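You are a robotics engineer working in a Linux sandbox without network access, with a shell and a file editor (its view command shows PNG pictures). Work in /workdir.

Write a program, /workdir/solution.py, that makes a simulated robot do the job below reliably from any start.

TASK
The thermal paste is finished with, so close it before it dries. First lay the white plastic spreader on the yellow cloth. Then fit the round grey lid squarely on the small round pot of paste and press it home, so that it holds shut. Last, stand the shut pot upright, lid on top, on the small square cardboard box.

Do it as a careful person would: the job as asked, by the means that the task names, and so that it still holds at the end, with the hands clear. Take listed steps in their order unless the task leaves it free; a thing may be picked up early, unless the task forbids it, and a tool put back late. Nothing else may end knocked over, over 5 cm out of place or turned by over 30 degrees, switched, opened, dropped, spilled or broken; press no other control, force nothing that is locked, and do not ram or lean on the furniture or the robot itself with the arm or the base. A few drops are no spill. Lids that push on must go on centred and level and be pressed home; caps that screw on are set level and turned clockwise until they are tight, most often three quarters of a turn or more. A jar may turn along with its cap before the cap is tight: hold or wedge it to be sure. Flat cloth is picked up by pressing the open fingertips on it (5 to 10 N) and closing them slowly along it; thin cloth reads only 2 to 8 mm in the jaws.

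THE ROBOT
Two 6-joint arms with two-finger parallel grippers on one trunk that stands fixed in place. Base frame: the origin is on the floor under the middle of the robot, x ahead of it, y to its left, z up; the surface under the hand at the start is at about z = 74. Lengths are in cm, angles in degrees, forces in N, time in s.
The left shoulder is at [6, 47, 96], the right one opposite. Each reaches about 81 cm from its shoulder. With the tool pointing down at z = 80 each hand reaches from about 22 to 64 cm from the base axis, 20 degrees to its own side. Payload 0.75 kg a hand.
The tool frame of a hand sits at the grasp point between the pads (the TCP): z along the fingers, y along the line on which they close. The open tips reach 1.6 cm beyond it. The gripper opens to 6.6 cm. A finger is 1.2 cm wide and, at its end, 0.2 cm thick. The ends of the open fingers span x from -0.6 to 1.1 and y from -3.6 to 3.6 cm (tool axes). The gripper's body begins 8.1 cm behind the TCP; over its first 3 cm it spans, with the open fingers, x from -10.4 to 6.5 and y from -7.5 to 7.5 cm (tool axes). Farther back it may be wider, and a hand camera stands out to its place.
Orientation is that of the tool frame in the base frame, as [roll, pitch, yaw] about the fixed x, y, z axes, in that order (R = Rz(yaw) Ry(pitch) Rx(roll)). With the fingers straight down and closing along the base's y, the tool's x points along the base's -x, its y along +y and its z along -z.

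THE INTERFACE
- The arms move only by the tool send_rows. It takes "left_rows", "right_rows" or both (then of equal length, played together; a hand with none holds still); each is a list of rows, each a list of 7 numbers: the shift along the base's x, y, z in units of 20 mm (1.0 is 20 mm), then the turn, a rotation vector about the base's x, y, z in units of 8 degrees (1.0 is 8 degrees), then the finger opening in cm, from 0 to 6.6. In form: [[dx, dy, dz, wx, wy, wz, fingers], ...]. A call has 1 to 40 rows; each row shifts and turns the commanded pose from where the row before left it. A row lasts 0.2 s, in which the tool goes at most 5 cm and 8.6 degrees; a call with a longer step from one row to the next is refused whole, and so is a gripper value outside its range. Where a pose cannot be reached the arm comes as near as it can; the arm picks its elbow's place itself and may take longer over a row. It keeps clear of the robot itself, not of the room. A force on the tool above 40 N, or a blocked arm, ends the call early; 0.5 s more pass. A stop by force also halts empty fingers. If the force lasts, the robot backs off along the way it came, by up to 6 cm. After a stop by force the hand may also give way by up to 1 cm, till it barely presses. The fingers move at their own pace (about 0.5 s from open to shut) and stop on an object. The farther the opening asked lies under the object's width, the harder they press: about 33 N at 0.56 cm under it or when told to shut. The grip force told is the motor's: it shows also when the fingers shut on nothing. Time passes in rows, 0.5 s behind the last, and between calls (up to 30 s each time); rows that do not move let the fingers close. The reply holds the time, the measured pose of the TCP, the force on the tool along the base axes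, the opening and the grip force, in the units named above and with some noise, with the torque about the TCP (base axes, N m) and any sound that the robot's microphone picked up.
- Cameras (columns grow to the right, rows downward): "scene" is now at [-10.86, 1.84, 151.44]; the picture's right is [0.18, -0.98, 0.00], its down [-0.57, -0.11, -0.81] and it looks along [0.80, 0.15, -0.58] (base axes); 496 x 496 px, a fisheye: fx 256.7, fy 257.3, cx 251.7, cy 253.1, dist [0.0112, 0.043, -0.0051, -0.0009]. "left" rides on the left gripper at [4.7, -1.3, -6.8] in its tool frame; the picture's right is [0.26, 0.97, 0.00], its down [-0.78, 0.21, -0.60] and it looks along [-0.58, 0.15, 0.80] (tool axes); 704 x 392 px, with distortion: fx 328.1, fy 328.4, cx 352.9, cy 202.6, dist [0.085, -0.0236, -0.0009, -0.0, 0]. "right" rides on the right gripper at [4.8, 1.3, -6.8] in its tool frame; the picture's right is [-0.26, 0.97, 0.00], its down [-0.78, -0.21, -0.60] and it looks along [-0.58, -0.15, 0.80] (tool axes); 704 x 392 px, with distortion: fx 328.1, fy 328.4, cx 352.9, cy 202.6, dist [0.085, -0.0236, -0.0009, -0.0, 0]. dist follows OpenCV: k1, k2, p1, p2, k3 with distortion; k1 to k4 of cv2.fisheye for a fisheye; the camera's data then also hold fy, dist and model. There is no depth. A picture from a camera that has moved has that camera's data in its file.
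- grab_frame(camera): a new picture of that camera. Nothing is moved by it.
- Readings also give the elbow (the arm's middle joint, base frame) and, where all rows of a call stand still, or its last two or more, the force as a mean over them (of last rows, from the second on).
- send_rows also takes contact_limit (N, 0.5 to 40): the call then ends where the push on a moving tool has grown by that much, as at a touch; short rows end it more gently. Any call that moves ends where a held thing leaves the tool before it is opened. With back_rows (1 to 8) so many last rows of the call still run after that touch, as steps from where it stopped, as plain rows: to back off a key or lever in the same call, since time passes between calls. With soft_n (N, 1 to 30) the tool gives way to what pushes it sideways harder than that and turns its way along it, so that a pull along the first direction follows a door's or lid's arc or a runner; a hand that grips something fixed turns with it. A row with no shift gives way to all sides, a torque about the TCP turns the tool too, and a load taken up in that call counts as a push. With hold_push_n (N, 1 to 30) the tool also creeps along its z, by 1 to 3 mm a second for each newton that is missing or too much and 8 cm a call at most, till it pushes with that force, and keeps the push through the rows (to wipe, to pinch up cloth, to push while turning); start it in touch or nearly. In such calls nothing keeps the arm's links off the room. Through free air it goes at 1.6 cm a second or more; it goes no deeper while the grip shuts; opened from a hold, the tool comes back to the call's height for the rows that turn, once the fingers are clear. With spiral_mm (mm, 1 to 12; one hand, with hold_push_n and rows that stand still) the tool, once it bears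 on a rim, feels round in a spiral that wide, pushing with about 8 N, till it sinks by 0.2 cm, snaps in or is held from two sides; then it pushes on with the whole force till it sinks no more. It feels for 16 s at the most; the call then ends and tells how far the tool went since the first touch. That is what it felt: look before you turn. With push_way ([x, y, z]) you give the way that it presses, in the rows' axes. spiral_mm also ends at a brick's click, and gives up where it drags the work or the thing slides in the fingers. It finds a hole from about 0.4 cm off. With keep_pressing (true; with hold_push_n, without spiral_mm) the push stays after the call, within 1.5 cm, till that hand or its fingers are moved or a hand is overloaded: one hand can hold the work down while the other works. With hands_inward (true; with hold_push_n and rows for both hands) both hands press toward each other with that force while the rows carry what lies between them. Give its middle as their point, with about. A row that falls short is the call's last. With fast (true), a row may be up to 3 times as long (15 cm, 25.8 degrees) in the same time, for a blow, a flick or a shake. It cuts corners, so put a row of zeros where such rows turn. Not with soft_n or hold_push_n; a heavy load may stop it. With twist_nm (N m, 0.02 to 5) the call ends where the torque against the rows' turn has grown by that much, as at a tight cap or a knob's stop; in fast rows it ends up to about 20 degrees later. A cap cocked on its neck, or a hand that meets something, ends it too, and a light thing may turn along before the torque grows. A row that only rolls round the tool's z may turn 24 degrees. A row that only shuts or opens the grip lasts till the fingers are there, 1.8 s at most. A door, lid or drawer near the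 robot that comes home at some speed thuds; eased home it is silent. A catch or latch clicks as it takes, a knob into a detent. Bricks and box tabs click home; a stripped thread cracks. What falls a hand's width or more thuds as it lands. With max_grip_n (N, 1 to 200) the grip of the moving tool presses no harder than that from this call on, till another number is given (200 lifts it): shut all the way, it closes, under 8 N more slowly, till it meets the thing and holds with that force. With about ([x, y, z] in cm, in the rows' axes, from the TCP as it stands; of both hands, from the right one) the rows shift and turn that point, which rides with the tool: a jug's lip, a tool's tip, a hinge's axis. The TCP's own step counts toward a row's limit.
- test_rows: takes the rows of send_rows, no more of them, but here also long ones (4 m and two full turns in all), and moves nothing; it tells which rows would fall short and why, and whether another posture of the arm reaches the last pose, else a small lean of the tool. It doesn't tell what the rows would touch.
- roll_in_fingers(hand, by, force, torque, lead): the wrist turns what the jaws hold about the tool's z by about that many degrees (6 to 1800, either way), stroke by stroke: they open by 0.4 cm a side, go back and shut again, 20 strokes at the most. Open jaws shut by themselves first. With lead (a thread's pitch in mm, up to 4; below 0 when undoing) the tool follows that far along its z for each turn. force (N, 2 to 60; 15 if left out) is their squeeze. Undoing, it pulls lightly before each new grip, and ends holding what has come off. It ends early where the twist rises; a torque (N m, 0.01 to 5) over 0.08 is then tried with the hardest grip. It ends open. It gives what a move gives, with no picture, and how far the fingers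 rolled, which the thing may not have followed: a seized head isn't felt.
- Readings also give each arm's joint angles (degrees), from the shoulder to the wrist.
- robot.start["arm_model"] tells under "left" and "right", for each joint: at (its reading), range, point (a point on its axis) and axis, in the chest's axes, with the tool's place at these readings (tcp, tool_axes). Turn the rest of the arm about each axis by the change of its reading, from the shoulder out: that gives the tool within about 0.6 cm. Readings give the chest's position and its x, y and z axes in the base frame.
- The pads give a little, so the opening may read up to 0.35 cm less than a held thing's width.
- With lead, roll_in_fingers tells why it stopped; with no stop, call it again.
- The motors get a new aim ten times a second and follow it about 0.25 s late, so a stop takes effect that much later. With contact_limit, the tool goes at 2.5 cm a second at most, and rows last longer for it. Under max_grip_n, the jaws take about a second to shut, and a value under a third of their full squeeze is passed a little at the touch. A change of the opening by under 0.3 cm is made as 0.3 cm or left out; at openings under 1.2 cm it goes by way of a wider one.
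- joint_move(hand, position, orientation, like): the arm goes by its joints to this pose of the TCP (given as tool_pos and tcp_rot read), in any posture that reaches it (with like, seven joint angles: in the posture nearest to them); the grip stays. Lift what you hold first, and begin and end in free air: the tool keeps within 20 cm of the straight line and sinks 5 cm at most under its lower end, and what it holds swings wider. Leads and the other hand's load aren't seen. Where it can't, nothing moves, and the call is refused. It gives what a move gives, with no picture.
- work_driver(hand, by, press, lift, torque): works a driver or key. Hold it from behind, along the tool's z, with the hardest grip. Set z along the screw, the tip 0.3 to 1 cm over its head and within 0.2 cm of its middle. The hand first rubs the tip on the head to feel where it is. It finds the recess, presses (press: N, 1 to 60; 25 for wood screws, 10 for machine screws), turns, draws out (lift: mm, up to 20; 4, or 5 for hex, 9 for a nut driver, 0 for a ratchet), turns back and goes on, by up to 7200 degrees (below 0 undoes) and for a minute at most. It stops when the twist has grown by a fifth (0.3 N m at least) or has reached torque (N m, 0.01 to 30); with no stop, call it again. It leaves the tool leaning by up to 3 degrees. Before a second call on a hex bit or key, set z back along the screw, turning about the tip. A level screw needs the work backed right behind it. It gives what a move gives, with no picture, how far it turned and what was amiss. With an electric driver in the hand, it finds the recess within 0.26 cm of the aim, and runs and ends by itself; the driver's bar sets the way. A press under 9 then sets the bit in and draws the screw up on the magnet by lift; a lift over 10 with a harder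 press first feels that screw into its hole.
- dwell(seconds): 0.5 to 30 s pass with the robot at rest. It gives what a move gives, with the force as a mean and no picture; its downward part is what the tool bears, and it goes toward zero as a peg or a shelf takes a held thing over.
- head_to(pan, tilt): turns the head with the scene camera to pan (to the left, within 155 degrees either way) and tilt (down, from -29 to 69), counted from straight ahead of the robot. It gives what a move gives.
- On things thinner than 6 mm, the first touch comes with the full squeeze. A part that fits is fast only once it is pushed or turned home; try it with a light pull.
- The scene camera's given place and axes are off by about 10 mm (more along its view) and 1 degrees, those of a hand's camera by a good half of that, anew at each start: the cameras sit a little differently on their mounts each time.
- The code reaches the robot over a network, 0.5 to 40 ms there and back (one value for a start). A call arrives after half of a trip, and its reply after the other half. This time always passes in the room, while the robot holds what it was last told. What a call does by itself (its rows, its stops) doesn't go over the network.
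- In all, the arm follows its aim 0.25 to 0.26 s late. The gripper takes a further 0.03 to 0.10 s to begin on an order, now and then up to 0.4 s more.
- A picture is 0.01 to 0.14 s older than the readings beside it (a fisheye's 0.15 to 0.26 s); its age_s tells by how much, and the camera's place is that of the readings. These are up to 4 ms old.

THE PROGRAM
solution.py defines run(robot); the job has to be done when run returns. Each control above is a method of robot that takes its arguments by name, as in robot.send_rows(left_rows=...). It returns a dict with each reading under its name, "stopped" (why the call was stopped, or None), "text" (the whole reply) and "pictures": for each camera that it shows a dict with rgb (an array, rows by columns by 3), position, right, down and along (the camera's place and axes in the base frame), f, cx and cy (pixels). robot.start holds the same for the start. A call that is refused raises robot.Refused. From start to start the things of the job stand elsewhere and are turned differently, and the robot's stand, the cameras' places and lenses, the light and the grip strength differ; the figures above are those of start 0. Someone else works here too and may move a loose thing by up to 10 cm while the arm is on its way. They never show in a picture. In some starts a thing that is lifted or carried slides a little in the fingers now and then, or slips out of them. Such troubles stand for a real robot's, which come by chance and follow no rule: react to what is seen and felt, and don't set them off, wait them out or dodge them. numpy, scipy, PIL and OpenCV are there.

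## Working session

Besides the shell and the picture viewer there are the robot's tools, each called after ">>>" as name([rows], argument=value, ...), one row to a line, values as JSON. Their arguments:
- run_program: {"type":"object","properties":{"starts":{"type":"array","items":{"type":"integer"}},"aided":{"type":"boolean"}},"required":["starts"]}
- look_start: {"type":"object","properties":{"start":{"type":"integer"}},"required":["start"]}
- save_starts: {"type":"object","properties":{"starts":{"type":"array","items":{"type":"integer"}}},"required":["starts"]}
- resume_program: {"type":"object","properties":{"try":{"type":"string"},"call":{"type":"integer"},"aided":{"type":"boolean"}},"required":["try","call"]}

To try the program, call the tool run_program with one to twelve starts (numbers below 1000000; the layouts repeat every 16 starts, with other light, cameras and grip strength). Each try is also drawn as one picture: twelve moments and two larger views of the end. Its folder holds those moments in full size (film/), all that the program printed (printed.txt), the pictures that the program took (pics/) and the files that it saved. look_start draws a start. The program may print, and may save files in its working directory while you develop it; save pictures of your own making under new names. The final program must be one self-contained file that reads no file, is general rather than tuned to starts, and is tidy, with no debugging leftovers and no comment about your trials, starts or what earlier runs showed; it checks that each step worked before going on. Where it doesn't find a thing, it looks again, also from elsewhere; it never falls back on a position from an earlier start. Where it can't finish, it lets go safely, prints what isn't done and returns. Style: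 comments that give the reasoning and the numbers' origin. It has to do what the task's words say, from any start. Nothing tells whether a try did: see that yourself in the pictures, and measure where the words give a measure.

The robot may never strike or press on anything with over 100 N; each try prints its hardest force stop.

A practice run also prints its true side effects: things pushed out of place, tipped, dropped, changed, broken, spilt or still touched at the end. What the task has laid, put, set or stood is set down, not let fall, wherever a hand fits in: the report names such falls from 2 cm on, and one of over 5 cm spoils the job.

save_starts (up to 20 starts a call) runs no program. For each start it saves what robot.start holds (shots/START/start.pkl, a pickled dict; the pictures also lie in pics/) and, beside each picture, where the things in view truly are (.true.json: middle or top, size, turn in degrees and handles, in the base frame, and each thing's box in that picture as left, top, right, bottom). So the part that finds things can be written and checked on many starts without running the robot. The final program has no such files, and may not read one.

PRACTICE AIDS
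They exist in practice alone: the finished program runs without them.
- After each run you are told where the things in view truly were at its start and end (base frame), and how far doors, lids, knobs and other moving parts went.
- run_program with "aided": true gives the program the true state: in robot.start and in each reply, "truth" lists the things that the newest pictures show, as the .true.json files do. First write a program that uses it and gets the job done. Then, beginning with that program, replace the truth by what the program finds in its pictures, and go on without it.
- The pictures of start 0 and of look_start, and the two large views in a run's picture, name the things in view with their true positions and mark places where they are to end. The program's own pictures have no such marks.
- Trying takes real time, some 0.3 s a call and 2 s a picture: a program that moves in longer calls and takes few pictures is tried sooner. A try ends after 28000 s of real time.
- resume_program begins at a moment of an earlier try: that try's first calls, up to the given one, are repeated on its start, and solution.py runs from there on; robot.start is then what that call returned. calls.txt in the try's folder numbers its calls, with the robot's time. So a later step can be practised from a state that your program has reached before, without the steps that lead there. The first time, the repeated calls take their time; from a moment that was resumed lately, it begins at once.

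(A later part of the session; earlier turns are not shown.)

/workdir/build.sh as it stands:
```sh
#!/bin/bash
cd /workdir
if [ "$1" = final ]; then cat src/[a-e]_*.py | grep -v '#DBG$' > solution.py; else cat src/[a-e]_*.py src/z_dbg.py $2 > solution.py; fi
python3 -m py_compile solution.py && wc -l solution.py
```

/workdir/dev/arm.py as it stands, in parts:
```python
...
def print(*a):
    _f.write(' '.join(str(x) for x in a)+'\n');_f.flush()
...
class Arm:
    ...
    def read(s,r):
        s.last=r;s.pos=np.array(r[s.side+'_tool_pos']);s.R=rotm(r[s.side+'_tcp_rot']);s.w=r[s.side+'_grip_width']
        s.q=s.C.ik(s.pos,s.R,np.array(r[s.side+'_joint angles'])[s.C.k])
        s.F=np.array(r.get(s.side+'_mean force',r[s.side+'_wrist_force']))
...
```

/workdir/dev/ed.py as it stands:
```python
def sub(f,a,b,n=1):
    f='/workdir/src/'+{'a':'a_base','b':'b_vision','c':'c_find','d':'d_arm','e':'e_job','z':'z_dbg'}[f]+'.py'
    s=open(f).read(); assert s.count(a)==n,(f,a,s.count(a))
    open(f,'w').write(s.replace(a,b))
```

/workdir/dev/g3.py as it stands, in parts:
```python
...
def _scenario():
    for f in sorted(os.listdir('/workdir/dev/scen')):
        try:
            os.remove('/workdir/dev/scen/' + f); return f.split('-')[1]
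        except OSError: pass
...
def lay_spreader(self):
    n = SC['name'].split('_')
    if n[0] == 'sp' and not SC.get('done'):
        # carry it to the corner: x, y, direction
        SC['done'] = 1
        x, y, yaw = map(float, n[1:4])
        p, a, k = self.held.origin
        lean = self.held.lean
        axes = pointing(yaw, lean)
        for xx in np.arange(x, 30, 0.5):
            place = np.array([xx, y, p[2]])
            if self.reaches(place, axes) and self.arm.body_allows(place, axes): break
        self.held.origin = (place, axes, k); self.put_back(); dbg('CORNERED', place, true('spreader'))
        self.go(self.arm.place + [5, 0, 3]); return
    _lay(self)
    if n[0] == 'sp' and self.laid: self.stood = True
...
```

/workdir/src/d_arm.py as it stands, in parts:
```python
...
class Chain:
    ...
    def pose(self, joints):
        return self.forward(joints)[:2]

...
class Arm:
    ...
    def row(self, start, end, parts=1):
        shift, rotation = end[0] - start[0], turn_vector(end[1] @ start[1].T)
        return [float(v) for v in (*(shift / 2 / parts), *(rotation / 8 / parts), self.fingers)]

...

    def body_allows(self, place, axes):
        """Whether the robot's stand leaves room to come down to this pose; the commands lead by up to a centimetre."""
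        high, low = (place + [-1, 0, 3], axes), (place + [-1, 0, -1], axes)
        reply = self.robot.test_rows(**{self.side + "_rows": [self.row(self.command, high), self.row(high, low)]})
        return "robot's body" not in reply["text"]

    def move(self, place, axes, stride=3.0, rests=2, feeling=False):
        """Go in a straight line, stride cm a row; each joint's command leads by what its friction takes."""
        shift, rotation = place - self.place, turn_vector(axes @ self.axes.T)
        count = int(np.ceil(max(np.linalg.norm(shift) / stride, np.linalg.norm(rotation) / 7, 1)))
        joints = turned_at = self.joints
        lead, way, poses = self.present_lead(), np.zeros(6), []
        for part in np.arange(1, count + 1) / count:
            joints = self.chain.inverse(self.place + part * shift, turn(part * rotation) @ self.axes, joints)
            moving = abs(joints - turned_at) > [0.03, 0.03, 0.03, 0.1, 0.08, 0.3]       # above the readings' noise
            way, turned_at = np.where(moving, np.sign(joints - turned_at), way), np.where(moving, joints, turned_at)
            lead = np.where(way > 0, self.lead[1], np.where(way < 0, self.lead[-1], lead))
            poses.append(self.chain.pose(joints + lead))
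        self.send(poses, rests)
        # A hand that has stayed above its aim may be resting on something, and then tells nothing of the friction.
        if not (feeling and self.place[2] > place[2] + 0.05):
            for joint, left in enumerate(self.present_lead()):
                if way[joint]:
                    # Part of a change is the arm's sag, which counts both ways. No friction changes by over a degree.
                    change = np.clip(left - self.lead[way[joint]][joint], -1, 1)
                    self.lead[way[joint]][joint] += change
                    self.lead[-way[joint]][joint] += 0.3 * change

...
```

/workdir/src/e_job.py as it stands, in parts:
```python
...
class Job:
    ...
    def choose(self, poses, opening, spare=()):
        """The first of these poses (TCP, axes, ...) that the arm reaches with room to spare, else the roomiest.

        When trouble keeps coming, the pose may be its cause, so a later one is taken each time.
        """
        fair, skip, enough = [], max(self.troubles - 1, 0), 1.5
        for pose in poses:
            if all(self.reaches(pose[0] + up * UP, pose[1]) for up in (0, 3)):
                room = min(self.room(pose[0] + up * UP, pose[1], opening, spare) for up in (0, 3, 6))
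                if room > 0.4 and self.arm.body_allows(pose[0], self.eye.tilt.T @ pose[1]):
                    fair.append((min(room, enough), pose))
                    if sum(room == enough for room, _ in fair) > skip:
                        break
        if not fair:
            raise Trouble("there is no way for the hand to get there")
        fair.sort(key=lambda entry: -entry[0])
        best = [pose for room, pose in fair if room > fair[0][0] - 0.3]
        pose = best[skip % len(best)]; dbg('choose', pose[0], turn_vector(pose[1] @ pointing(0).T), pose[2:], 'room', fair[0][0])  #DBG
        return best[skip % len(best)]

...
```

>>> run_program(starts=[0,14,4,7,30,15], aided=true)

```text
start 0: the program crashed; ended at 76 s after 61 calls; force stops 0; side effects: spreader is still touched; picture: runs/031_start0/film.png
truly, at the start (base frame, cm): paste spreader middle [24.3, -14.5, 74.2], turned 116.0 degrees; yellow lint-free cloth middle [30.5, -1.3, 74.1], its own corners [[22.3, -9.6, 74.1], [37.7, -9.5, 74.1], [38.2, 6.0, 74.1], [22.8, 5.9, 74.1]], 100% lying open; pot of thermal paste middle [33.4, -22.6, 74.9], turned 155.0 degrees; boxed cooler middle [52.4, -38.4, 78.5], turned 178.0 degrees; lid of the paste pot middle [36.0, -34.0, 74.3], turned 0.0 degrees; yellow-tagged hard disk middle [48.8, 2.5, 75.3], turned 90.0 degrees; network card middle [47.2, -54.9, 75.1], turned 0.0 degrees; white-tagged hard disk middle [48.8, 14.5, 75.3], turned 90.0 degrees; bottle of cleaning alcohol trigger middle [60.9, 23.0, 92.0], turned to -0.0 degrees (shut 0.0, open 20.0); usb stick middle [56.0, -18.0, 74.4], turned 0.0 degrees; dusting brush middle [61.0, -56.7, 74.6], turned 90.0 degrees
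truly, at the end (base frame, cm): paste spreader middle [23.5, -15.2, 76.0], turned 113.0 degrees; yellow lint-free cloth middle [30.5, -1.3, 74.1], its own corners [[22.3, -9.6, 74.1], [37.7, -9.5, 74.1], [38.2, 6.0, 74.1], [22.8, 5.9, 74.1]], 100% lying open; pot of thermal paste middle [33.4, -22.6, 74.9], turned 155.0 degrees; boxed cooler middle [52.4, -38.4, 78.5], turned 178.0 degrees; lid of the paste pot middle [36.0, -34.0, 74.3], turned 0.0 degrees; yellow-tagged hard disk middle [48.8, 2.5, 75.3], turned 90.0 degrees; usb stick middle [56.0, -18.0, 74.4], turned 0.0 degrees; case screw middle [44.0, 46.9, 74.8], turned 0.0 degrees; case screw middle [44.0, 49.2, 74.8], turned 51.0 degrees; case screw middle [46.0, 47.1, 74.8], turned 17.0 degrees; screw dish middle [46.0, 48.0, 74.9], turned 0.0 degrees; case screw middle [46.0, 49.0, 74.8], turned 68.0 degrees; case screw middle [48.0, 46.9, 74.8], turned 34.0 degrees; case screw middle [48.0, 49.2, 74.8], turned 85.0 degrees; bottle of cleaning alcohol trigger middle [60.9, 23.0, 92.0], turned to -0.0 degrees (shut 0.0, open 20.0); white-tagged hard disk middle [48.8, 14.5, 75.3], turned 90.0 degrees
truly, parts that move: bottle of cleaning alcohol trigger turns from 0 (shut) to 20 (open) degrees: -0 at the start, -0 to -0 on the way, -0 at the end
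scenario sp_19_
Trying again, since the fingers missed the spreader.
Traceback (most recent call last):
  File "solution.py", line 1470, in run
    try: _run(robot)
         ~~~~^^^^^^^
  File "solution.py", line 1519, in _run
    SC.clear(); SC['name'] = _scenario(); dbg('SCENARIO', SC['name']); print('scenario', SC['name']); _run0(robot)
                                                                                                      ~~~~~^^^^^^^
  File "solution.py", line 1419, in run
    step()
    ~~~~^^
  File "solution.py", line 1491, in lay_spreader
    x, y, yaw = map(float, n[1:4])
    ^^^^^^^^^
ValueError: could not convert string to float: ''

start 14: the program crashed; ended at 50 s after 37 calls; force stops 0; side effects: spreader is still touched; picture: runs/031_start14/film.png
truly, at the start (base frame, cm): paste spreader middle [26.8, -11.5, 74.2], turned -75.0 degrees; yellow lint-free cloth middle [30.5, 3.7, 74.1], its own corners [[22.3, -4.6, 74.1], [37.7, -4.5, 74.1], [38.2, 11.0, 74.1], [22.8, 10.9, 74.1]], 100% lying open; pot of thermal paste middle [25.9, -20.6, 74.9], turned 122.0 degrees; boxed cooler middle [56.4, -28.3, 78.5], turned 148.0 degrees; lid of the paste pot middle [36.0, -29.0, 74.3], turned 0.0 degrees; yellow-tagged hard disk middle [48.8, 7.5, 75.3], turned 90.0 degrees; usb stick middle [56.0, -13.0, 74.4], turned 0.0 degrees; white-tagged hard disk middle [48.8, 19.5, 75.3], turned 90.0 degrees; network card middle [47.2, -49.9, 75.1], turned 0.0 degrees; bottle of cleaning alcohol trigger middle [60.9, 28.0, 92.0], turned to -0.0 degrees (shut 0.0, open 20.0); dusting brush middle [61.0, -51.7, 74.6], turned 90.0 degrees; bottle of cleaning alcohol middle [64.0, 28.0, 85.2], turned 0.0 degrees; eight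 gigabyte memory module middle [45.0, -65.0, 74.4], turned 0.0 degrees
truly, at the end (base frame, cm): paste spreader middle [26.4, -11.6, 76.3], turned -74.0 degrees; yellow lint-free cloth middle [30.5, 3.7, 74.1], its own corners [[22.3, -4.6, 74.1], [37.7, -4.5, 74.1], [38.2, 11.0, 74.1], [22.8, 10.9, 74.1]], 100% lying open; pot of thermal paste middle [25.9, -20.6, 74.9], turned 122.0 degrees; boxed cooler middle [56.4, -28.3, 78.5], turned 148.0 degrees; lid of the paste pot middle [36.0, -29.0, 74.3], turned 0.0 degrees; yellow-tagged hard disk middle [48.8, 7.5, 75.3], turned 90.0 degrees; usb stick middle [56.0, -13.0, 74.4], turned 0.0 degrees; bottle of cleaning alcohol trigger middle [60.9, 28.0, 92.0], turned to -0.0 degrees (shut 0.0, open 20.0); case screw middle [44.0, 51.9, 74.8], turned 0.0 degrees; white-tagged hard disk middle [48.8, 19.5, 75.3], turned 90.0 degrees; case screw middle [44.0, 54.2, 74.8], turned 51.0 degrees; case screw middle [46.0, 52.1, 74.8], turned 17.0 degrees; screw dish middle [46.0, 53.0, 74.9], turned 0.0 degrees; case screw middle [46.0, 54.0, 74.8], turned 68.0 degrees; case screw middle [48.0, 51.9, 74.8], turned 34.0 degrees; case screw middle [48.0, 54.2, 74.8], turned 85.0 degrees
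truly, parts that move: bottle of cleaning alcohol trigger turns from 0 (shut) to 20 (open) degrees: -0 at the start, -0 to -0 on the way, -0 at the end
scenario sp_19_
Traceback (most recent call last):
  File "solution.py", line 1470, in run
    try: _run(robot)
         ~~~~^^^^^^^
  File "solution.py", line 1519, in _run
    SC.clear(); SC['name'] = _scenario(); dbg('SCENARIO', SC['name']); print('scenario', SC['name']); _run0(robot)
                                                                                                      ~~~~~^^^^^^^
  File "solution.py", line 1419, in run
    step()
    ~~~~^^
  File "solution.py", line 1491, in lay_spreader
    x, y, yaw = map(float, n[1:4])
    ^^^^^^^^^
ValueError: could not convert string to float: ''

start 4: the program crashed; ended at 65 s after 51 calls; force stops 0; side effects: none; picture: runs/031_start4/film.png
truly, at the start (base frame, cm): paste spreader middle [28.0, -18.4, 74.2], turned -137.0 degrees; yellow lint-free cloth middle [30.5, 3.7, 74.1], its own corners [[22.3, -4.6, 74.1], [37.7, -4.5, 74.1], [38.2, 11.0, 74.1], [22.8, 10.9, 74.1]], 100% lying open; pot of thermal paste middle [35.9, -20.5, 74.9], turned 50.0 degrees; boxed cooler middle [50.0, -28.6, 78.5], turned -29.0 degrees; lid of the paste pot middle [36.0, -29.0, 74.3], turned 0.0 degrees; network card middle [47.2, -49.9, 75.1], turned 0.0 degrees; yellow-tagged hard disk middle [48.8, 7.5, 75.3], turned 90.0 degrees; usb stick middle [56.0, -13.0, 74.4], turned 0.0 degrees; white-tagged hard disk middle [48.8, 19.5, 75.3], turned 90.0 degrees; dusting brush middle [61.0, -51.7, 74.6], turned 90.0 degrees; bottle of cleaning alcohol trigger middle [60.9, 28.0, 92.0], turned to -0.0 degrees (shut 0.0, open 20.0)
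truly, at the end (base frame, cm): paste spreader middle [29.2, 3.1, 74.4], turned -118.0 degrees; yellow lint-free cloth middle [29.9, 3.8, 74.1], its own corners [[21.7, -4.4, 74.1], [37.1, -4.3, 74.1], [37.6, 11.1, 74.1], [22.3, 11.1, 74.1]], 100% lying open; pot of thermal paste middle [35.9, -20.5, 74.9], turned 50.0 degrees; boxed cooler middle [50.0, -28.6, 78.5], turned -29.0 degrees; yellow-tagged hard disk middle [48.8, 7.5, 75.3], turned 90.0 degrees; white-tagged hard disk middle [48.8, 19.5, 75.3], turned 90.0 degrees; lid of the paste pot middle [36.0, -29.0, 74.3], turned 0.0 degrees; bottle of cleaning alcohol trigger middle [60.9, 28.0, 92.0], turned to -0.0 degrees (shut 0.0, open 20.0); case screw middle [44.0, 51.9, 74.8], turned 0.0 degrees; case screw middle [44.0, 54.2, 74.8], turned 51.0 degrees; case screw middle [46.0, 52.1, 74.8], turned 17.0 degrees; screw dish middle [46.0, 53.0, 74.9], turned 0.0 degrees; case screw middle [46.0, 54.0, 74.8], turned 68.0 degrees; case screw middle [48.0, 51.9, 74.8], turned 34.0 degrees; case screw middle [48.0, 54.2, 74.8], turned 85.0 degrees; bottle of cleaning alcohol middle [64.0, 28.0, 85.2], turned 0.0 degrees
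truly, parts that move: bottle of cleaning alcohol trigger turns from 0 (shut) to 20 (open) degrees: -0 at the start, -0 to -0 on the way, -0 at the end
scenario pot_21_
Traceback (most recent call last):
  File "solution.py", line 1470, in run
    try: _run(robot)
         ~~~~^^^^^^^
  File "solution.py", line 1519, in _run
    SC.clear(); SC['name'] = _scenario(); dbg('SCENARIO', SC['name']); print('scenario', SC['name']); _run0(robot)
                                                                                                      ~~~~~^^^^^^^
  File "solution.py", line 1419, in run
    step()
    ~~~~^^
  File "solution.py", line 1507, in tend_pot
    x, y = map(float, n[1:3])
    ^^^^
ValueError: could not convert string to float: ''

start 7: the program crashed; ended at 50 s after 35 calls; force stops 0; side effects: spreader is still touched; picture: runs/031_start7/film.png
truly, at the start (base frame, cm): paste spreader middle [31.7, -11.0, 74.2], turned -26.0 degrees; yellow lint-free cloth middle [30.5, 3.7, 74.1], its own corners [[22.3, -4.6, 74.1], [37.7, -4.5, 74.1], [38.2, 11.0, 74.1], [22.8, 10.9, 74.1]], 100% lying open; pot of thermal paste middle [33.2, -21.4, 74.9], turned -148.0 degrees; boxed cooler middle [53.9, -29.0, 78.5], turned 172.0 degrees; lid of the paste pot middle [36.0, -29.0, 74.3], turned 0.0 degrees; usb stick middle [56.0, -13.0, 74.4], turned 0.0 degrees; network card middle [47.2, -49.9, 75.1], turned 0.0 degrees; yellow-tagged hard disk middle [48.8, 7.5, 75.3], turned 90.0 degrees; white-tagged hard disk middle [48.8, 19.5, 75.3], turned 90.0 degrees; dusting brush middle [61.0, -51.7, 74.6], turned 90.0 degrees; bottle of cleaning alcohol trigger middle [60.9, 28.0, 92.0], turned to -0.0 degrees (shut 0.0, open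 20.0); test monitor middle [83.8, -19.5, 93.2], turned 0.0 degrees
truly, at the end (base frame, cm): paste spreader middle [32.2, -10.4, 76.5], turned -26.0 degrees; yellow lint-free cloth middle [30.5, 3.7, 74.1], its own corners [[22.3, -4.6, 74.1], [37.7, -4.5, 74.1], [38.2, 11.0, 74.1], [22.8, 10.9, 74.1]], 100% lying open; pot of thermal paste middle [33.2, -21.4, 74.9], turned -148.0 degrees; boxed cooler middle [53.9, -29.0, 78.5], turned 172.0 degrees; lid of the paste pot middle [36.0, -29.0, 74.3], turned 0.0 degrees; usb stick middle [56.0, -13.0, 74.4], turned 0.0 degrees; yellow-tagged hard disk middle [48.8, 7.5, 75.3], turned 90.0 degrees; white-tagged hard disk middle [48.8, 19.5, 75.3], turned 90.0 degrees; bottle of cleaning alcohol trigger middle [60.9, 28.0, 92.0], turned to -0.0 degrees (shut 0.0, open 20.0); case screw middle [44.0, 51.9, 74.8], turned 0.0 degrees; case screw middle [44.0, 54.2, 74.8], turned 51.0 degrees; case screw middle [46.0, 52.1, 74.8], turned 17.0 degrees; screw dish middle [46.0, 53.0, 74.9], turned 0.0 degrees; case screw middle [46.0, 54.0, 74.8], turned 68.0 degrees; network card middle [47.2, -49.9, 75.1], turned 0.0 degrees; bottle of cleaning alcohol middle [64.0, 28.0, 85.2], turned 0.0 degrees
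truly, parts that move: bottle of cleaning alcohol trigger turns from 0 (shut) to 20 (open) degrees: -0 at the start, -0 to -0 on the way, -0 at the end
scenario sp_19_
Traceback (most recent call last):
  File "solution.py", line 1470, in run
    try: _run(robot)
         ~~~~^^^^^^^
  File "solution.py", line 1519, in _run
    SC.clear(); SC['name'] = _scenario(); dbg('SCENARIO', SC['name']); print('scenario', SC['name']); _run0(robot)
                                                                                                      ~~~~~^^^^^^^
  File "solution.py", line 1419, in run
    step()
    ~~~~^^
  File "solution.py", line 1491, in lay_spreader
    x, y, yaw = map(float, n[1:4])
    ^^^^^^^^^
ValueError: could not convert string to float: ''

start 30: the program crashed; ended at 65 s after 52 calls; force stops 0; side effects: none; picture: runs/031_start30/film.png
truly, at the start (base frame, cm): paste spreader middle [26.8, -11.5, 74.2], turned -75.0 degrees; yellow lint-free cloth middle [30.5, 3.7, 74.1], its own corners [[22.3, -4.6, 74.1], [37.7, -4.5, 74.1], [38.2, 11.0, 74.1], [22.8, 10.9, 74.1]], 100% lying open; pot of thermal paste middle [25.9, -20.6, 74.9], turned 122.0 degrees; boxed cooler middle [56.4, -28.3, 78.5], turned 148.0 degrees; yellow-tagged hard disk middle [48.8, 7.5, 75.3], turned 90.0 degrees; lid of the paste pot middle [36.0, -29.0, 74.3], turned 0.0 degrees; white-tagged hard disk middle [48.8, 19.5, 75.3], turned 90.0 degrees; usb stick middle [56.0, -13.0, 74.4], turned 0.0 degrees; network card middle [47.2, -49.9, 75.1], turned 0.0 degrees; bottle of cleaning alcohol middle [64.0, 28.0, 85.2], turned 0.0 degrees; dock erase button middle [73.8, 12.0, 80.1], slid to -0.0 (shut 0.0, open 0.2)
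truly, at the end (base frame, cm): paste spreader middle [29.1, 3.4, 74.4], turned -112.0 degrees; yellow lint-free cloth middle [30.5, 3.7, 74.1], its own corners [[22.3, -4.6, 74.1], [37.7, -4.5, 74.1], [38.2, 11.0, 74.1], [22.8, 10.9, 74.1]], 100% lying open; pot of thermal paste middle [25.9, -20.6, 74.9], turned 122.0 degrees; boxed cooler middle [56.4, -28.3, 78.5], turned 148.0 degrees; yellow-tagged hard disk middle [48.8, 7.5, 75.3], turned 90.0 degrees; white-tagged hard disk middle [48.8, 19.5, 75.3], turned 90.0 degrees; usb stick middle [56.0, -13.0, 74.4], turned 0.0 degrees; lid of the paste pot middle [36.0, -29.0, 74.3], turned 0.0 degrees; bottle of cleaning alcohol trigger middle [60.9, 28.0, 92.0], turned to -0.0 degrees (shut 0.0, open 20.0); screw dish middle [46.0, 53.0, 74.9], turned 0.0 degrees; case screw middle [48.0, 51.9, 74.8], turned 34.0 degrees; bottle of cleaning alcohol middle [64.0, 28.0, 85.2], turned 0.0 degrees; dock erase button middle [73.8, 12.0, 80.1], slid to -0.0 (shut 0.0, open 0.2)
truly, parts that move: dock erase button slides from 0 (shut) to 2 (open) mm: -0 at the start, -0 to -0 on the way, -0 at the end; bottle of cleaning alcohol trigger turns from 0 (shut) to 20 (open) degrees: -0 at the start, -0 to -0 on the way, -0 at the end; monitor power button slides from 0 (shut) to 2 (open) mm: -0 at the start, -0 to -0 on the way, -0 at the end
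scenario pot_23_
Traceback (most recent call last):
  File "solution.py", line 1470, in run
    try: _run(robot)
         ~~~~^^^^^^^
  File "solution.py", line 1519, in _run
    SC.clear(); SC['name'] = _scenario(); dbg('SCENARIO', SC['name']); print('scenario', SC['name']); _run0(robot)
                                                                                                      ~~~~~^^^^^^^
  File "solution.py", line 1419, in run
    step()
    ~~~~^^
  File "solution.py", line 1507, in tend_pot
    x, y = map(float, n[1:3])
    ^^^^
ValueError: could not convert string to float: ''

start 15: the program crashed; ended at 51 s after 36 calls; force stops 0; side effects: spreader is still touched; picture: runs/031_start15/film.png
truly, at the start (base frame, cm): paste spreader middle [29.7, -20.0, 74.2], turned -179.0 degrees; yellow lint-free cloth middle [30.5, 3.7, 74.1], its own corners [[22.3, -4.6, 74.1], [37.7, -4.5, 74.1], [38.2, 11.0, 74.1], [22.8, 10.9, 74.1]], 100% lying open; pot of thermal paste middle [27.2, -12.6, 74.9], turned -148.0 degrees; boxed cooler middle [62.9, -27.7, 78.5], turned 90.0 degrees; yellow-tagged hard disk middle [48.8, 7.5, 75.3], turned 90.0 degrees; white-tagged hard disk middle [48.8, 19.5, 75.3], turned 90.0 degrees; lid of the paste pot middle [36.0, -29.0, 74.3], turned 0.0 degrees; bottle of cleaning alcohol trigger middle [60.9, 28.0, 92.0], turned to -0.0 degrees (shut 0.0, open 20.0); network card middle [47.2, -49.9, 75.1], turned 0.0 degrees; usb stick middle [56.0, -13.0, 74.4], turned 0.0 degrees; dusting brush middle [61.0, -51.7, 74.6], turned 90.0 degrees; bottle of cleaning alcohol middle [64.0, 28.0, 85.2], turned 0.0 degrees; eight gigabyte memory module middle [45.0, -65.0, 74.4], turned 0.0 degrees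; dock erase button middle [73.8, 12.0, 80.1], slid to -0.0 (shut 0.0, open 0.2); monitor power button middle [82.2, -38.0, 85.4], slid to -0.0 (shut 0.0, open 0.2)
truly, at the end (base frame, cm): paste spreader middle [30.0, -20.2, 76.9], turned -179.0 degrees; yellow lint-free cloth middle [30.5, 3.7, 74.1], its own corners [[22.3, -4.6, 74.1], [37.7, -4.5, 74.1], [38.2, 11.0, 74.1], [22.8, 10.9, 74.1]], 100% lying open; pot of thermal paste middle [27.2, -12.6, 74.9], turned -148.0 degrees; boxed cooler middle [62.9, -27.7, 78.5], turned 90.0 degrees; lid of the paste pot middle [36.0, -29.0, 74.3], turned 0.0 degrees; usb stick middle [56.0, -13.0, 74.4], turned 0.0 degrees; yellow-tagged hard disk middle [48.8, 7.5, 75.3], turned 90.0 degrees; network card middle [47.2, -49.9, 75.1], turned 0.0 degrees; bottle of cleaning alcohol trigger middle [60.9, 28.0, 92.0], turned to -0.0 degrees (shut 0.0, open 20.0); case screw middle [44.0, 51.9, 74.8], turned 0.0 degrees; case screw middle [44.0, 54.2, 74.8], turned 51.0 degrees; case screw middle [46.0, 52.1, 74.8], turned 17.0 degrees; screw dish middle [46.0, 53.0, 74.9], turned 0.0 degrees; case screw middle [46.0, 54.0, 74.8], turned 68.0 degrees; case screw middle [48.0, 51.9, 74.8], turned 34.0 degrees; case screw middle [48.0, 54.2, 74.8], turned 85.0 degrees
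truly, parts that move: bottle of cleaning alcohol trigger turns from 0 (shut) to 20 (open) degrees: -0 at the start, -0 to -0 on the way, -0 at the end; dock erase button slides from 0 (shut) to 2 (open) mm: -0 at the start, -0 to -0 on the way, -0 at the end; monitor power button slides from 0 (shut) to 2 (open) mm: -0 at the start, -0 to -0 on the way, -0 at the end
scenario sp_19_
Traceback (most recent call last):
  File "solution.py", line 1470, in run
    try: _run(robot)
         ~~~~^^^^^^^
  File "solution.py", line 1519, in _run
    SC.clear(); SC['name'] = _scenario(); dbg('SCENARIO', SC['name']); print('scenario', SC['name']); _run0(robot)
                                                                                                      ~~~~~^^^^^^^
  File "solution.py", line 1419, in run
    step()
    ~~~~^^
  File "solution.py", line 1491, in lay_spreader
    x, y, yaw = map(float, n[1:4])
    ^^^^^^^^^
ValueError: could not convert string to float: ''
```

```bash
cd /workdir && sed -i "s/return f.split('-')\[1\]/return f.split('-', 1)[1]/" dev/g3.py && grep -v "pic \|inch" runs/031_start0/dbg.txt | cut -c1-170 | sed -n 6,32p; echo; grep -v "pic \|inch" runs/031_start4/dbg.txt | cut -c1-170 | sed -n 6,40p
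```

```text
   27   saw box [ 53.08 -39.32  83.15] yaw -2 slant 0.0 s 0.89 tilt [0. 0. 0.] Tbox[52.4, -38.4, 78.5]0
   27 == take_spreader
   31   saw spreader [ 24.89 -14.27  74.13] yaw 119 slant 0.0 s 0.91 tilt [0. 0. 0.] Tspreader[24.3, -14.5, 74.2]0
   31 around 0.00 Tcloth[30.5, -1.3, 74.1]
   31 choose [ 25.18 -14.79  75.43] [ 15.55  -9.18 118.12] ((0, 15, -0.6),) room 1.50
   35   saw spreader [ 23.97 -14.33  73.85] yaw 118 slant 0.0 s 0.94 tilt [0. 0. 0.] Tspreader[24.3, -14.5, 74.2]0
   37   saw spreader [ 24.13 -14.55  74.36] yaw 119 slant 0.0 s 0.82 tilt [0. 0. 0.] Tspreader[24.3, -14.5, 74.2]0
   41    feel [-0.23  0.08  0.49] z 76.15 6.90
   42    feel [-0.27  0.08  0.3 ] z 75.96 7.30
   43    feel [-0.24  0.07  0.24] z 75.90 6.50
   44    feel [-0.25  0.06  0.22] z 75.88 5.60
   45    feel [-0.26  0.04  0.21] z 75.87 6.40
   46    feel [-0.27  0.03  0.19] z 75.85 6.00
   48  gripped spreader 0.00 [ 23.89 -14.99  76.23] Tspreader[23.8, -14.7, 74.2]0
   48 TROUBLE the fingers missed the spreader
   55 == take_spreader
   58   saw spreader [ 24.38 -14.46  74.05] yaw 116 slant 0.0 s 0.89 tilt [0. 0. 0.] Tspreader[23.8, -14.7, 74.2]0
   58 around 0.00 Tcloth[30.5, -1.3, 74.1]
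   58 choose [ 24.64 -15.    75.35] [ 30.33 -18.85 113.18] ((0, 30, -0.6),) room 1.50
   62   saw spreader [ 23.51 -15.34  74.26] yaw 115 slant 0.0 s 0.91 tilt [0. 0. 0.] Tspreader[23.8, -14.7, 74.2]0
   63   saw spreader [ 23.48 -15.26  74.51] yaw 116 slant 0.0 s 0.70 tilt [0. 0. 0.] Tspreader[23.8, -14.7, 74.2]0
   68    feel [-0.16 -0.25  0.4 ] z 76.21 6.90
   68    feel [-0.13 -0.24  0.16] z 75.97 7.20
   69    feel [-0.14 -0.26  0.05] z 75.86 7.30
   70    feel [-0.12 -0.22 -0.11] z 75.70 7.90
   71    feel [-0.09 -0.2  -0.12] z 75.69 12.60
   72    feel [-0.05 -0.14 -0.12] z 75.69 20.10

   28   saw box [ 50.12 -27.17  83.07] yaw 64 slant 0.0 s 0.78 tilt [0. 0. 0.] Tbox[50.0, -28.6, 78.5]0
   28 == take_spreader
   32   saw spreader [ 27.85 -17.69  74.31] yaw 225 slant 0.0 s 0.96 tilt [0. 0. 0.] Tspreader[28.0, -18.4, 74.2]0
   32 around 0.00 Tcloth[30.5, 3.7, 74.1]
   32 choose [ 28.28 -17.26  75.61] [ 3.89 -9.49 44.48] ((180, 10, -0.6),) room 1.50
   34   saw spreader [ 28.22 -18.1   74.29] yaw 224 slant 0.0 s 0.97 tilt [0. 0. 0.] Tspreader[28.0, -18.4, 74.2]0
   36   saw spreader [ 28.31 -18.24  74.24] yaw 223 slant 0.0 s 0.83 tilt [0. 0. 0.] Tspreader[28.0, -18.4, 74.2]0
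   40    feel [0.07 0.02 0.59] z 76.13 6.70
   41    feel [0.08 0.08 0.42] z 75.96 6.50
   42    feel [0.1  0.06 0.23] z 75.77 6.50
   43    feel [0.11 0.08 0.18] z 75.72 13.50
   44    feel [0.12 0.09 0.18] z 75.72 19.60
   47  gripped spreader 0.67 [ 29.04 -17.8   75.77] Tspreader[28.1, -18.4, 74.3]0
   49 == lay_spreader
   49 choose [30.38  4.62 75.8 ] [ 5.65 -8.91 64.55] () room 1.50
   53 below 1.00 28
   55    feel [-0.14 -0.38  0.29] z 76.09 4.90
   56    feel [-0.18 -0.47  0.  ] z 75.80 5.10
   57    feel [-0.16 -0.5  -0.09] z 75.71 5.80
   58    feel [-0.16 -0.47 -0.1 ] z 75.70 9.00
   65   saw spreader [29.33  3.47 74.27] yaw 244 slant 0.0 s 0.84 tilt [0. 0. 0.] Tspreader[29.2, 3.1, 74.4]0
   65 around 1.00 Tcloth[29.9, 3.8, 74.1]
   65 == tend_pot
   65 Traceback (most recent call last):
  File "solution.py", line 1470, in run
    try: _run(robot)
         ~~~~^^^^^^^
  File "solution.py", line 1519, in _run
    SC.clear(); SC['name'] = _scenario(); dbg('SCENARIO', SC['name']); print('scenario', SC['name']); _run0(robot)
                                                                                                      ~~~~~^^^^^^^
  File "solution.py", line 1419, in run
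    step()
    ~~~~^^
  File "solution.py", line 1507, in tend_pot
    x, y = map(float, n[1:3])
```

```bash
cd /workdir && sed -n 24,42p runs/031_start0/calls.txt | cut -c1-260; ls runs/031_start0
```

```text
24 36.9 s send_rows
25 36.9 s grab_frame
26 39.0 s send_rows
27 40.1 s send_rows
28 41.0 s send_rows
29 42.0 s send_rows
30 42.9 s send_rows
31 43.8 s send_rows
32 44.7 s send_rows
33 45.6 s send_rows
34 46.6 s send_rows
35 48.5 s send_rows
36 49.8 s send_rows
37 51.5 s send_rows
38 52.8 s send_rows
39 55.0 s send_rows
40 57.7 s send_rows
41 57.7 s grab_frame
42 59.0 s test_rows
calls.txt
dbg.txt
film
film.png
pics
printed.txt
solution.py
views.pkl
```

```bash
cd /workdir && cat > solution.py <<'EOF'
def run(robot):
    s = robot.start
    print(s['right_tool_pos'], s['right_tcp_rot']); print(s['text'][:900])
    for k in range(9):
        t = robot.test_rows(right_rows=[[0,0,-0.095,0,0,0,2.8]])['text']
        r = robot.send_rows(right_rows=[[0,0,-0.095,0,0,0,2.8],[0,0,0,0,0,0,2.8]])
        print(r['right_tool_pos'], r['right_wrist_force'], r['right_joint angles'], '|', t[:200], '|', [l for l in r['text'].splitlines() if not l.startswith(('left', 'right', 'chest', 'head', 'clock'))])
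EOF
```

```text
(no output)
```

>>> resume_program(try="runs/031_start0", call=28)

```text
start 0: the program ran to its end; ended at 49 s after 18 calls; force stops 0; side effects: none; picture: runs/032_start0/film.png
truly, at the start (base frame, cm): paste spreader middle [24.3, -14.5, 74.2], turned 116.0 degrees; yellow lint-free cloth middle [30.5, -1.3, 74.1], its own corners [[22.3, -9.6, 74.1], [37.7, -9.5, 74.1], [38.2, 6.0, 74.1], [22.8, 5.9, 74.1]], 100% lying open; pot of thermal paste middle [33.4, -22.6, 74.9], turned 155.0 degrees; boxed cooler middle [52.4, -38.4, 78.5], turned 178.0 degrees; lid of the paste pot middle [36.0, -34.0, 74.3], turned 0.0 degrees; yellow-tagged hard disk middle [48.8, 2.5, 75.3], turned 90.0 degrees; network card middle [47.2, -54.9, 75.1], turned 0.0 degrees; white-tagged hard disk middle [48.8, 14.5, 75.3], turned 90.0 degrees; bottle of cleaning alcohol trigger middle [60.9, 23.0, 92.0], turned to -0.0 degrees (shut 0.0, open 20.0); usb stick middle [56.0, -18.0, 74.4], turned 0.0 degrees; dusting brush middle [61.0, -56.7, 74.6], turned 90.0 degrees
truly, at the end (base frame, cm): paste spreader middle [24.3, -14.5, 74.2], turned 116.0 degrees; yellow lint-free cloth middle [30.5, -1.3, 74.1], its own corners [[22.3, -9.6, 74.1], [37.7, -9.5, 74.1], [38.2, 6.0, 74.1], [22.8, 5.9, 74.1]], 100% lying open; pot of thermal paste middle [33.4, -22.6, 74.9], turned 155.0 degrees; boxed cooler middle [52.4, -38.4, 78.5], turned 178.0 degrees; lid of the paste pot middle [36.0, -34.0, 74.3], turned 0.0 degrees; yellow-tagged hard disk middle [48.8, 2.5, 75.3], turned 90.0 degrees; usb stick middle [56.0, -18.0, 74.4], turned 0.0 degrees; case screw middle [44.0, 46.9, 74.8], turned 0.0 degrees; case screw middle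 [44.0, 49.2, 74.8], turned 51.0 degrees; case screw middle [46.0, 47.1, 74.8], turned 17.0 degrees; screw dish middle [46.0, 48.0, 74.9], turned 0.0 degrees; case screw middle [46.0, 49.0, 74.8], turned 68.0 degrees; case screw middle [48.0, 46.9, 74.8], turned 34.0 degrees; white-tagged hard disk middle [48.8, 14.5, 75.3], turned 90.0 degrees; case screw middle [48.0, 49.2, 74.8], turned 85.0 degrees; bottle of cleaning alcohol trigger middle [60.9, 23.0, 92.0], turned to -0.0 degrees (shut 0.0, open 20.0)
truly, parts that move: bottle of cleaning alcohol trigger turns from 0 (shut) to 20 (open) degrees: -0 at the start, -0 to -0 on the way, -0 at the end
[24.18, -15.0, 76.16] [179.8, 15.1, -61.0]
clock: 41.0
left_tool_pos: [27.56, 38.28, 105.85]
left_tcp_rot: [-179.0, 0.0, 180.0]
left_wrist_force: [2.5, -1.1, -0.2]
left_moment: [0.01, -0.04, 0.02]
left_grip_width: 6.6
left_gripper_force: 0.0
left_joint angles: [21.2, -24.2, 0.0, 114.1, 1.0, 89.8, 21.1]
left_elbow: [-0.41, 49.5, 125.8]
right_tool_pos: [24.18, -15.0, 76.16]
right_tcp_rot: [179.8, 15.1, -61.0]
right_wrist_force: [1.3, 0.5, 5.9]
right_moment: [-0.23, 0.27, 0.17]
right_grip_width: 2.77
right_gripper_force: 0.1
right_joint angles: [52.9, 25.2, 0.0, 121.9, 28.6, 29.9, -90.7]
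right_elbow: [16.9, -32.49, 120.6]
right joints allow a turn about the tool's z of: [260.0, -80.0]
chest position: [-0.0, 0.0, 96.01]
chest axes: [[1.0, 0.0, 0.0], [0.0, 1.0, 0.0], [0.0, 0.0, 1.0]]
head pan, tilt: [-15.1, 55.1]
[24.15, -14.99, 75.98] [0.4, 0.7, 6.1] [52.9, 25.5, 0.0, 121.9, 28.9, 29.7, -91.0] | every row is in reach | []
[24.17, -14.98, 75.9] [1.2, 1.6, 6.3] [52.9, 25.6, 0.0, 122.0, 29.0, 29.6, -91.2] | every row is in reach | []
[24.16, -14.99, 75.88] [1.0, 0.4, 5.9] [52.9, 25.6, 0.0, 122.0, 29.1, 29.6, -91.2] | every row is in reach | []
[24.15, -15.01, 75.87] [1.8, 1.1, 5.4] [52.9, 25.6, 0.0, 122.0, 29.1, 29.5, -91.2] | every row is in reach | []
[24.14, -15.02, 75.85] [0.6, 0.1, 6.4] [53.0, 25.6, 0.0, 122.0, 29.1, 29.5, -91.2] | every row is in reach | []
[24.13, -15.04, 75.84] [0.0, 0.0, 4.7] [53.0, 25.6, 0.0, 122.0, 29.1, 29.5, -91.2] | every row is in reach | []
[24.12, -15.05, 75.83] [1.0, -0.3, 5.1] [53.0, 25.6, 0.0, 122.1, 29.1, 29.5, -91.2] | every row is in reach | []
[24.11, -15.06, 75.82] [-0.2, -0.4, 4.7] [53.0, 25.6, 0.0, 122.1, 29.1, 29.5, -91.2] | every row is in reach | []
[24.1, -15.07, 75.81] [0.3, -2.2, 4.7] [53.0, 25.7, 0.0, 122.1, 29.1, 29.5, -91.2] | every row is in reach | []
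```

```bash
cd /workdir && cat > /tmp/edit2.py <<'EOF'
import sys, re; sys.path.insert(0, 'dev')
from ed import sub
s = open('src/d_arm.py').read()
a = s.index('    def body_allows(self'); b = s.index('    def move(self')
s = s[:a] + '''    def body_room(self, place, axes):
        """The room, roughly, that the robot's stand leaves for coming down to this pose.

        The commands lead by up to a centimetre, and the robot holds them back by some millimetres without a word.
        """
        for margin in (2.5, 1.0):
            high, low = (place + [-margin, 0, 3], axes), (place + [-margin, 0, -1], axes)
            reply = self.robot.test_rows(**{self.side + "_rows": [self.row(self.command, high), self.row(high, low)]})
            if "robot's body" not in reply["text"]:
                return margin - 0.5
        return 0.0

''' + s[b:]
open('src/d_arm.py', 'w').write(s)
sub('e', '''                if room > 0.4 and self.arm.body_allows(pose[0], self.eye.tilt.T @ pose[1]):
                    fair.append((min(room, enough), pose))
''', '''                if room > 0.4 and (room := min(room, self.arm.body_room(pose[0], self.eye.tilt.T @ pose[1]), enough)):
                    fair.append((room, pose))
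''')
EOF
python3 /tmp/edit2.py && sed -i 's/self.arm.body_allows(place, axes)/self.arm.body_room(place, axes)/' dev/g3.py && ./build.sh dev dev/g3.py && rm -f dev/scen/*; touch dev/scen/01-sp_19_-12_178 dev/scen/02-sp_19_-12_140 dev/scen/03-sp_19_-12_-140 dev/scen/04-sp_19_-12_110 dev/scen/05-pot_21_-20 dev/scen/06-pot_23_-22; ls dev/scen
```

```text
1525 solution.py
01-sp_19_-12_178
02-sp_19_-12_140
03-sp_19_-12_-140
04-sp_19_-12_110
05-pot_21_-20
06-pot_23_-22
```

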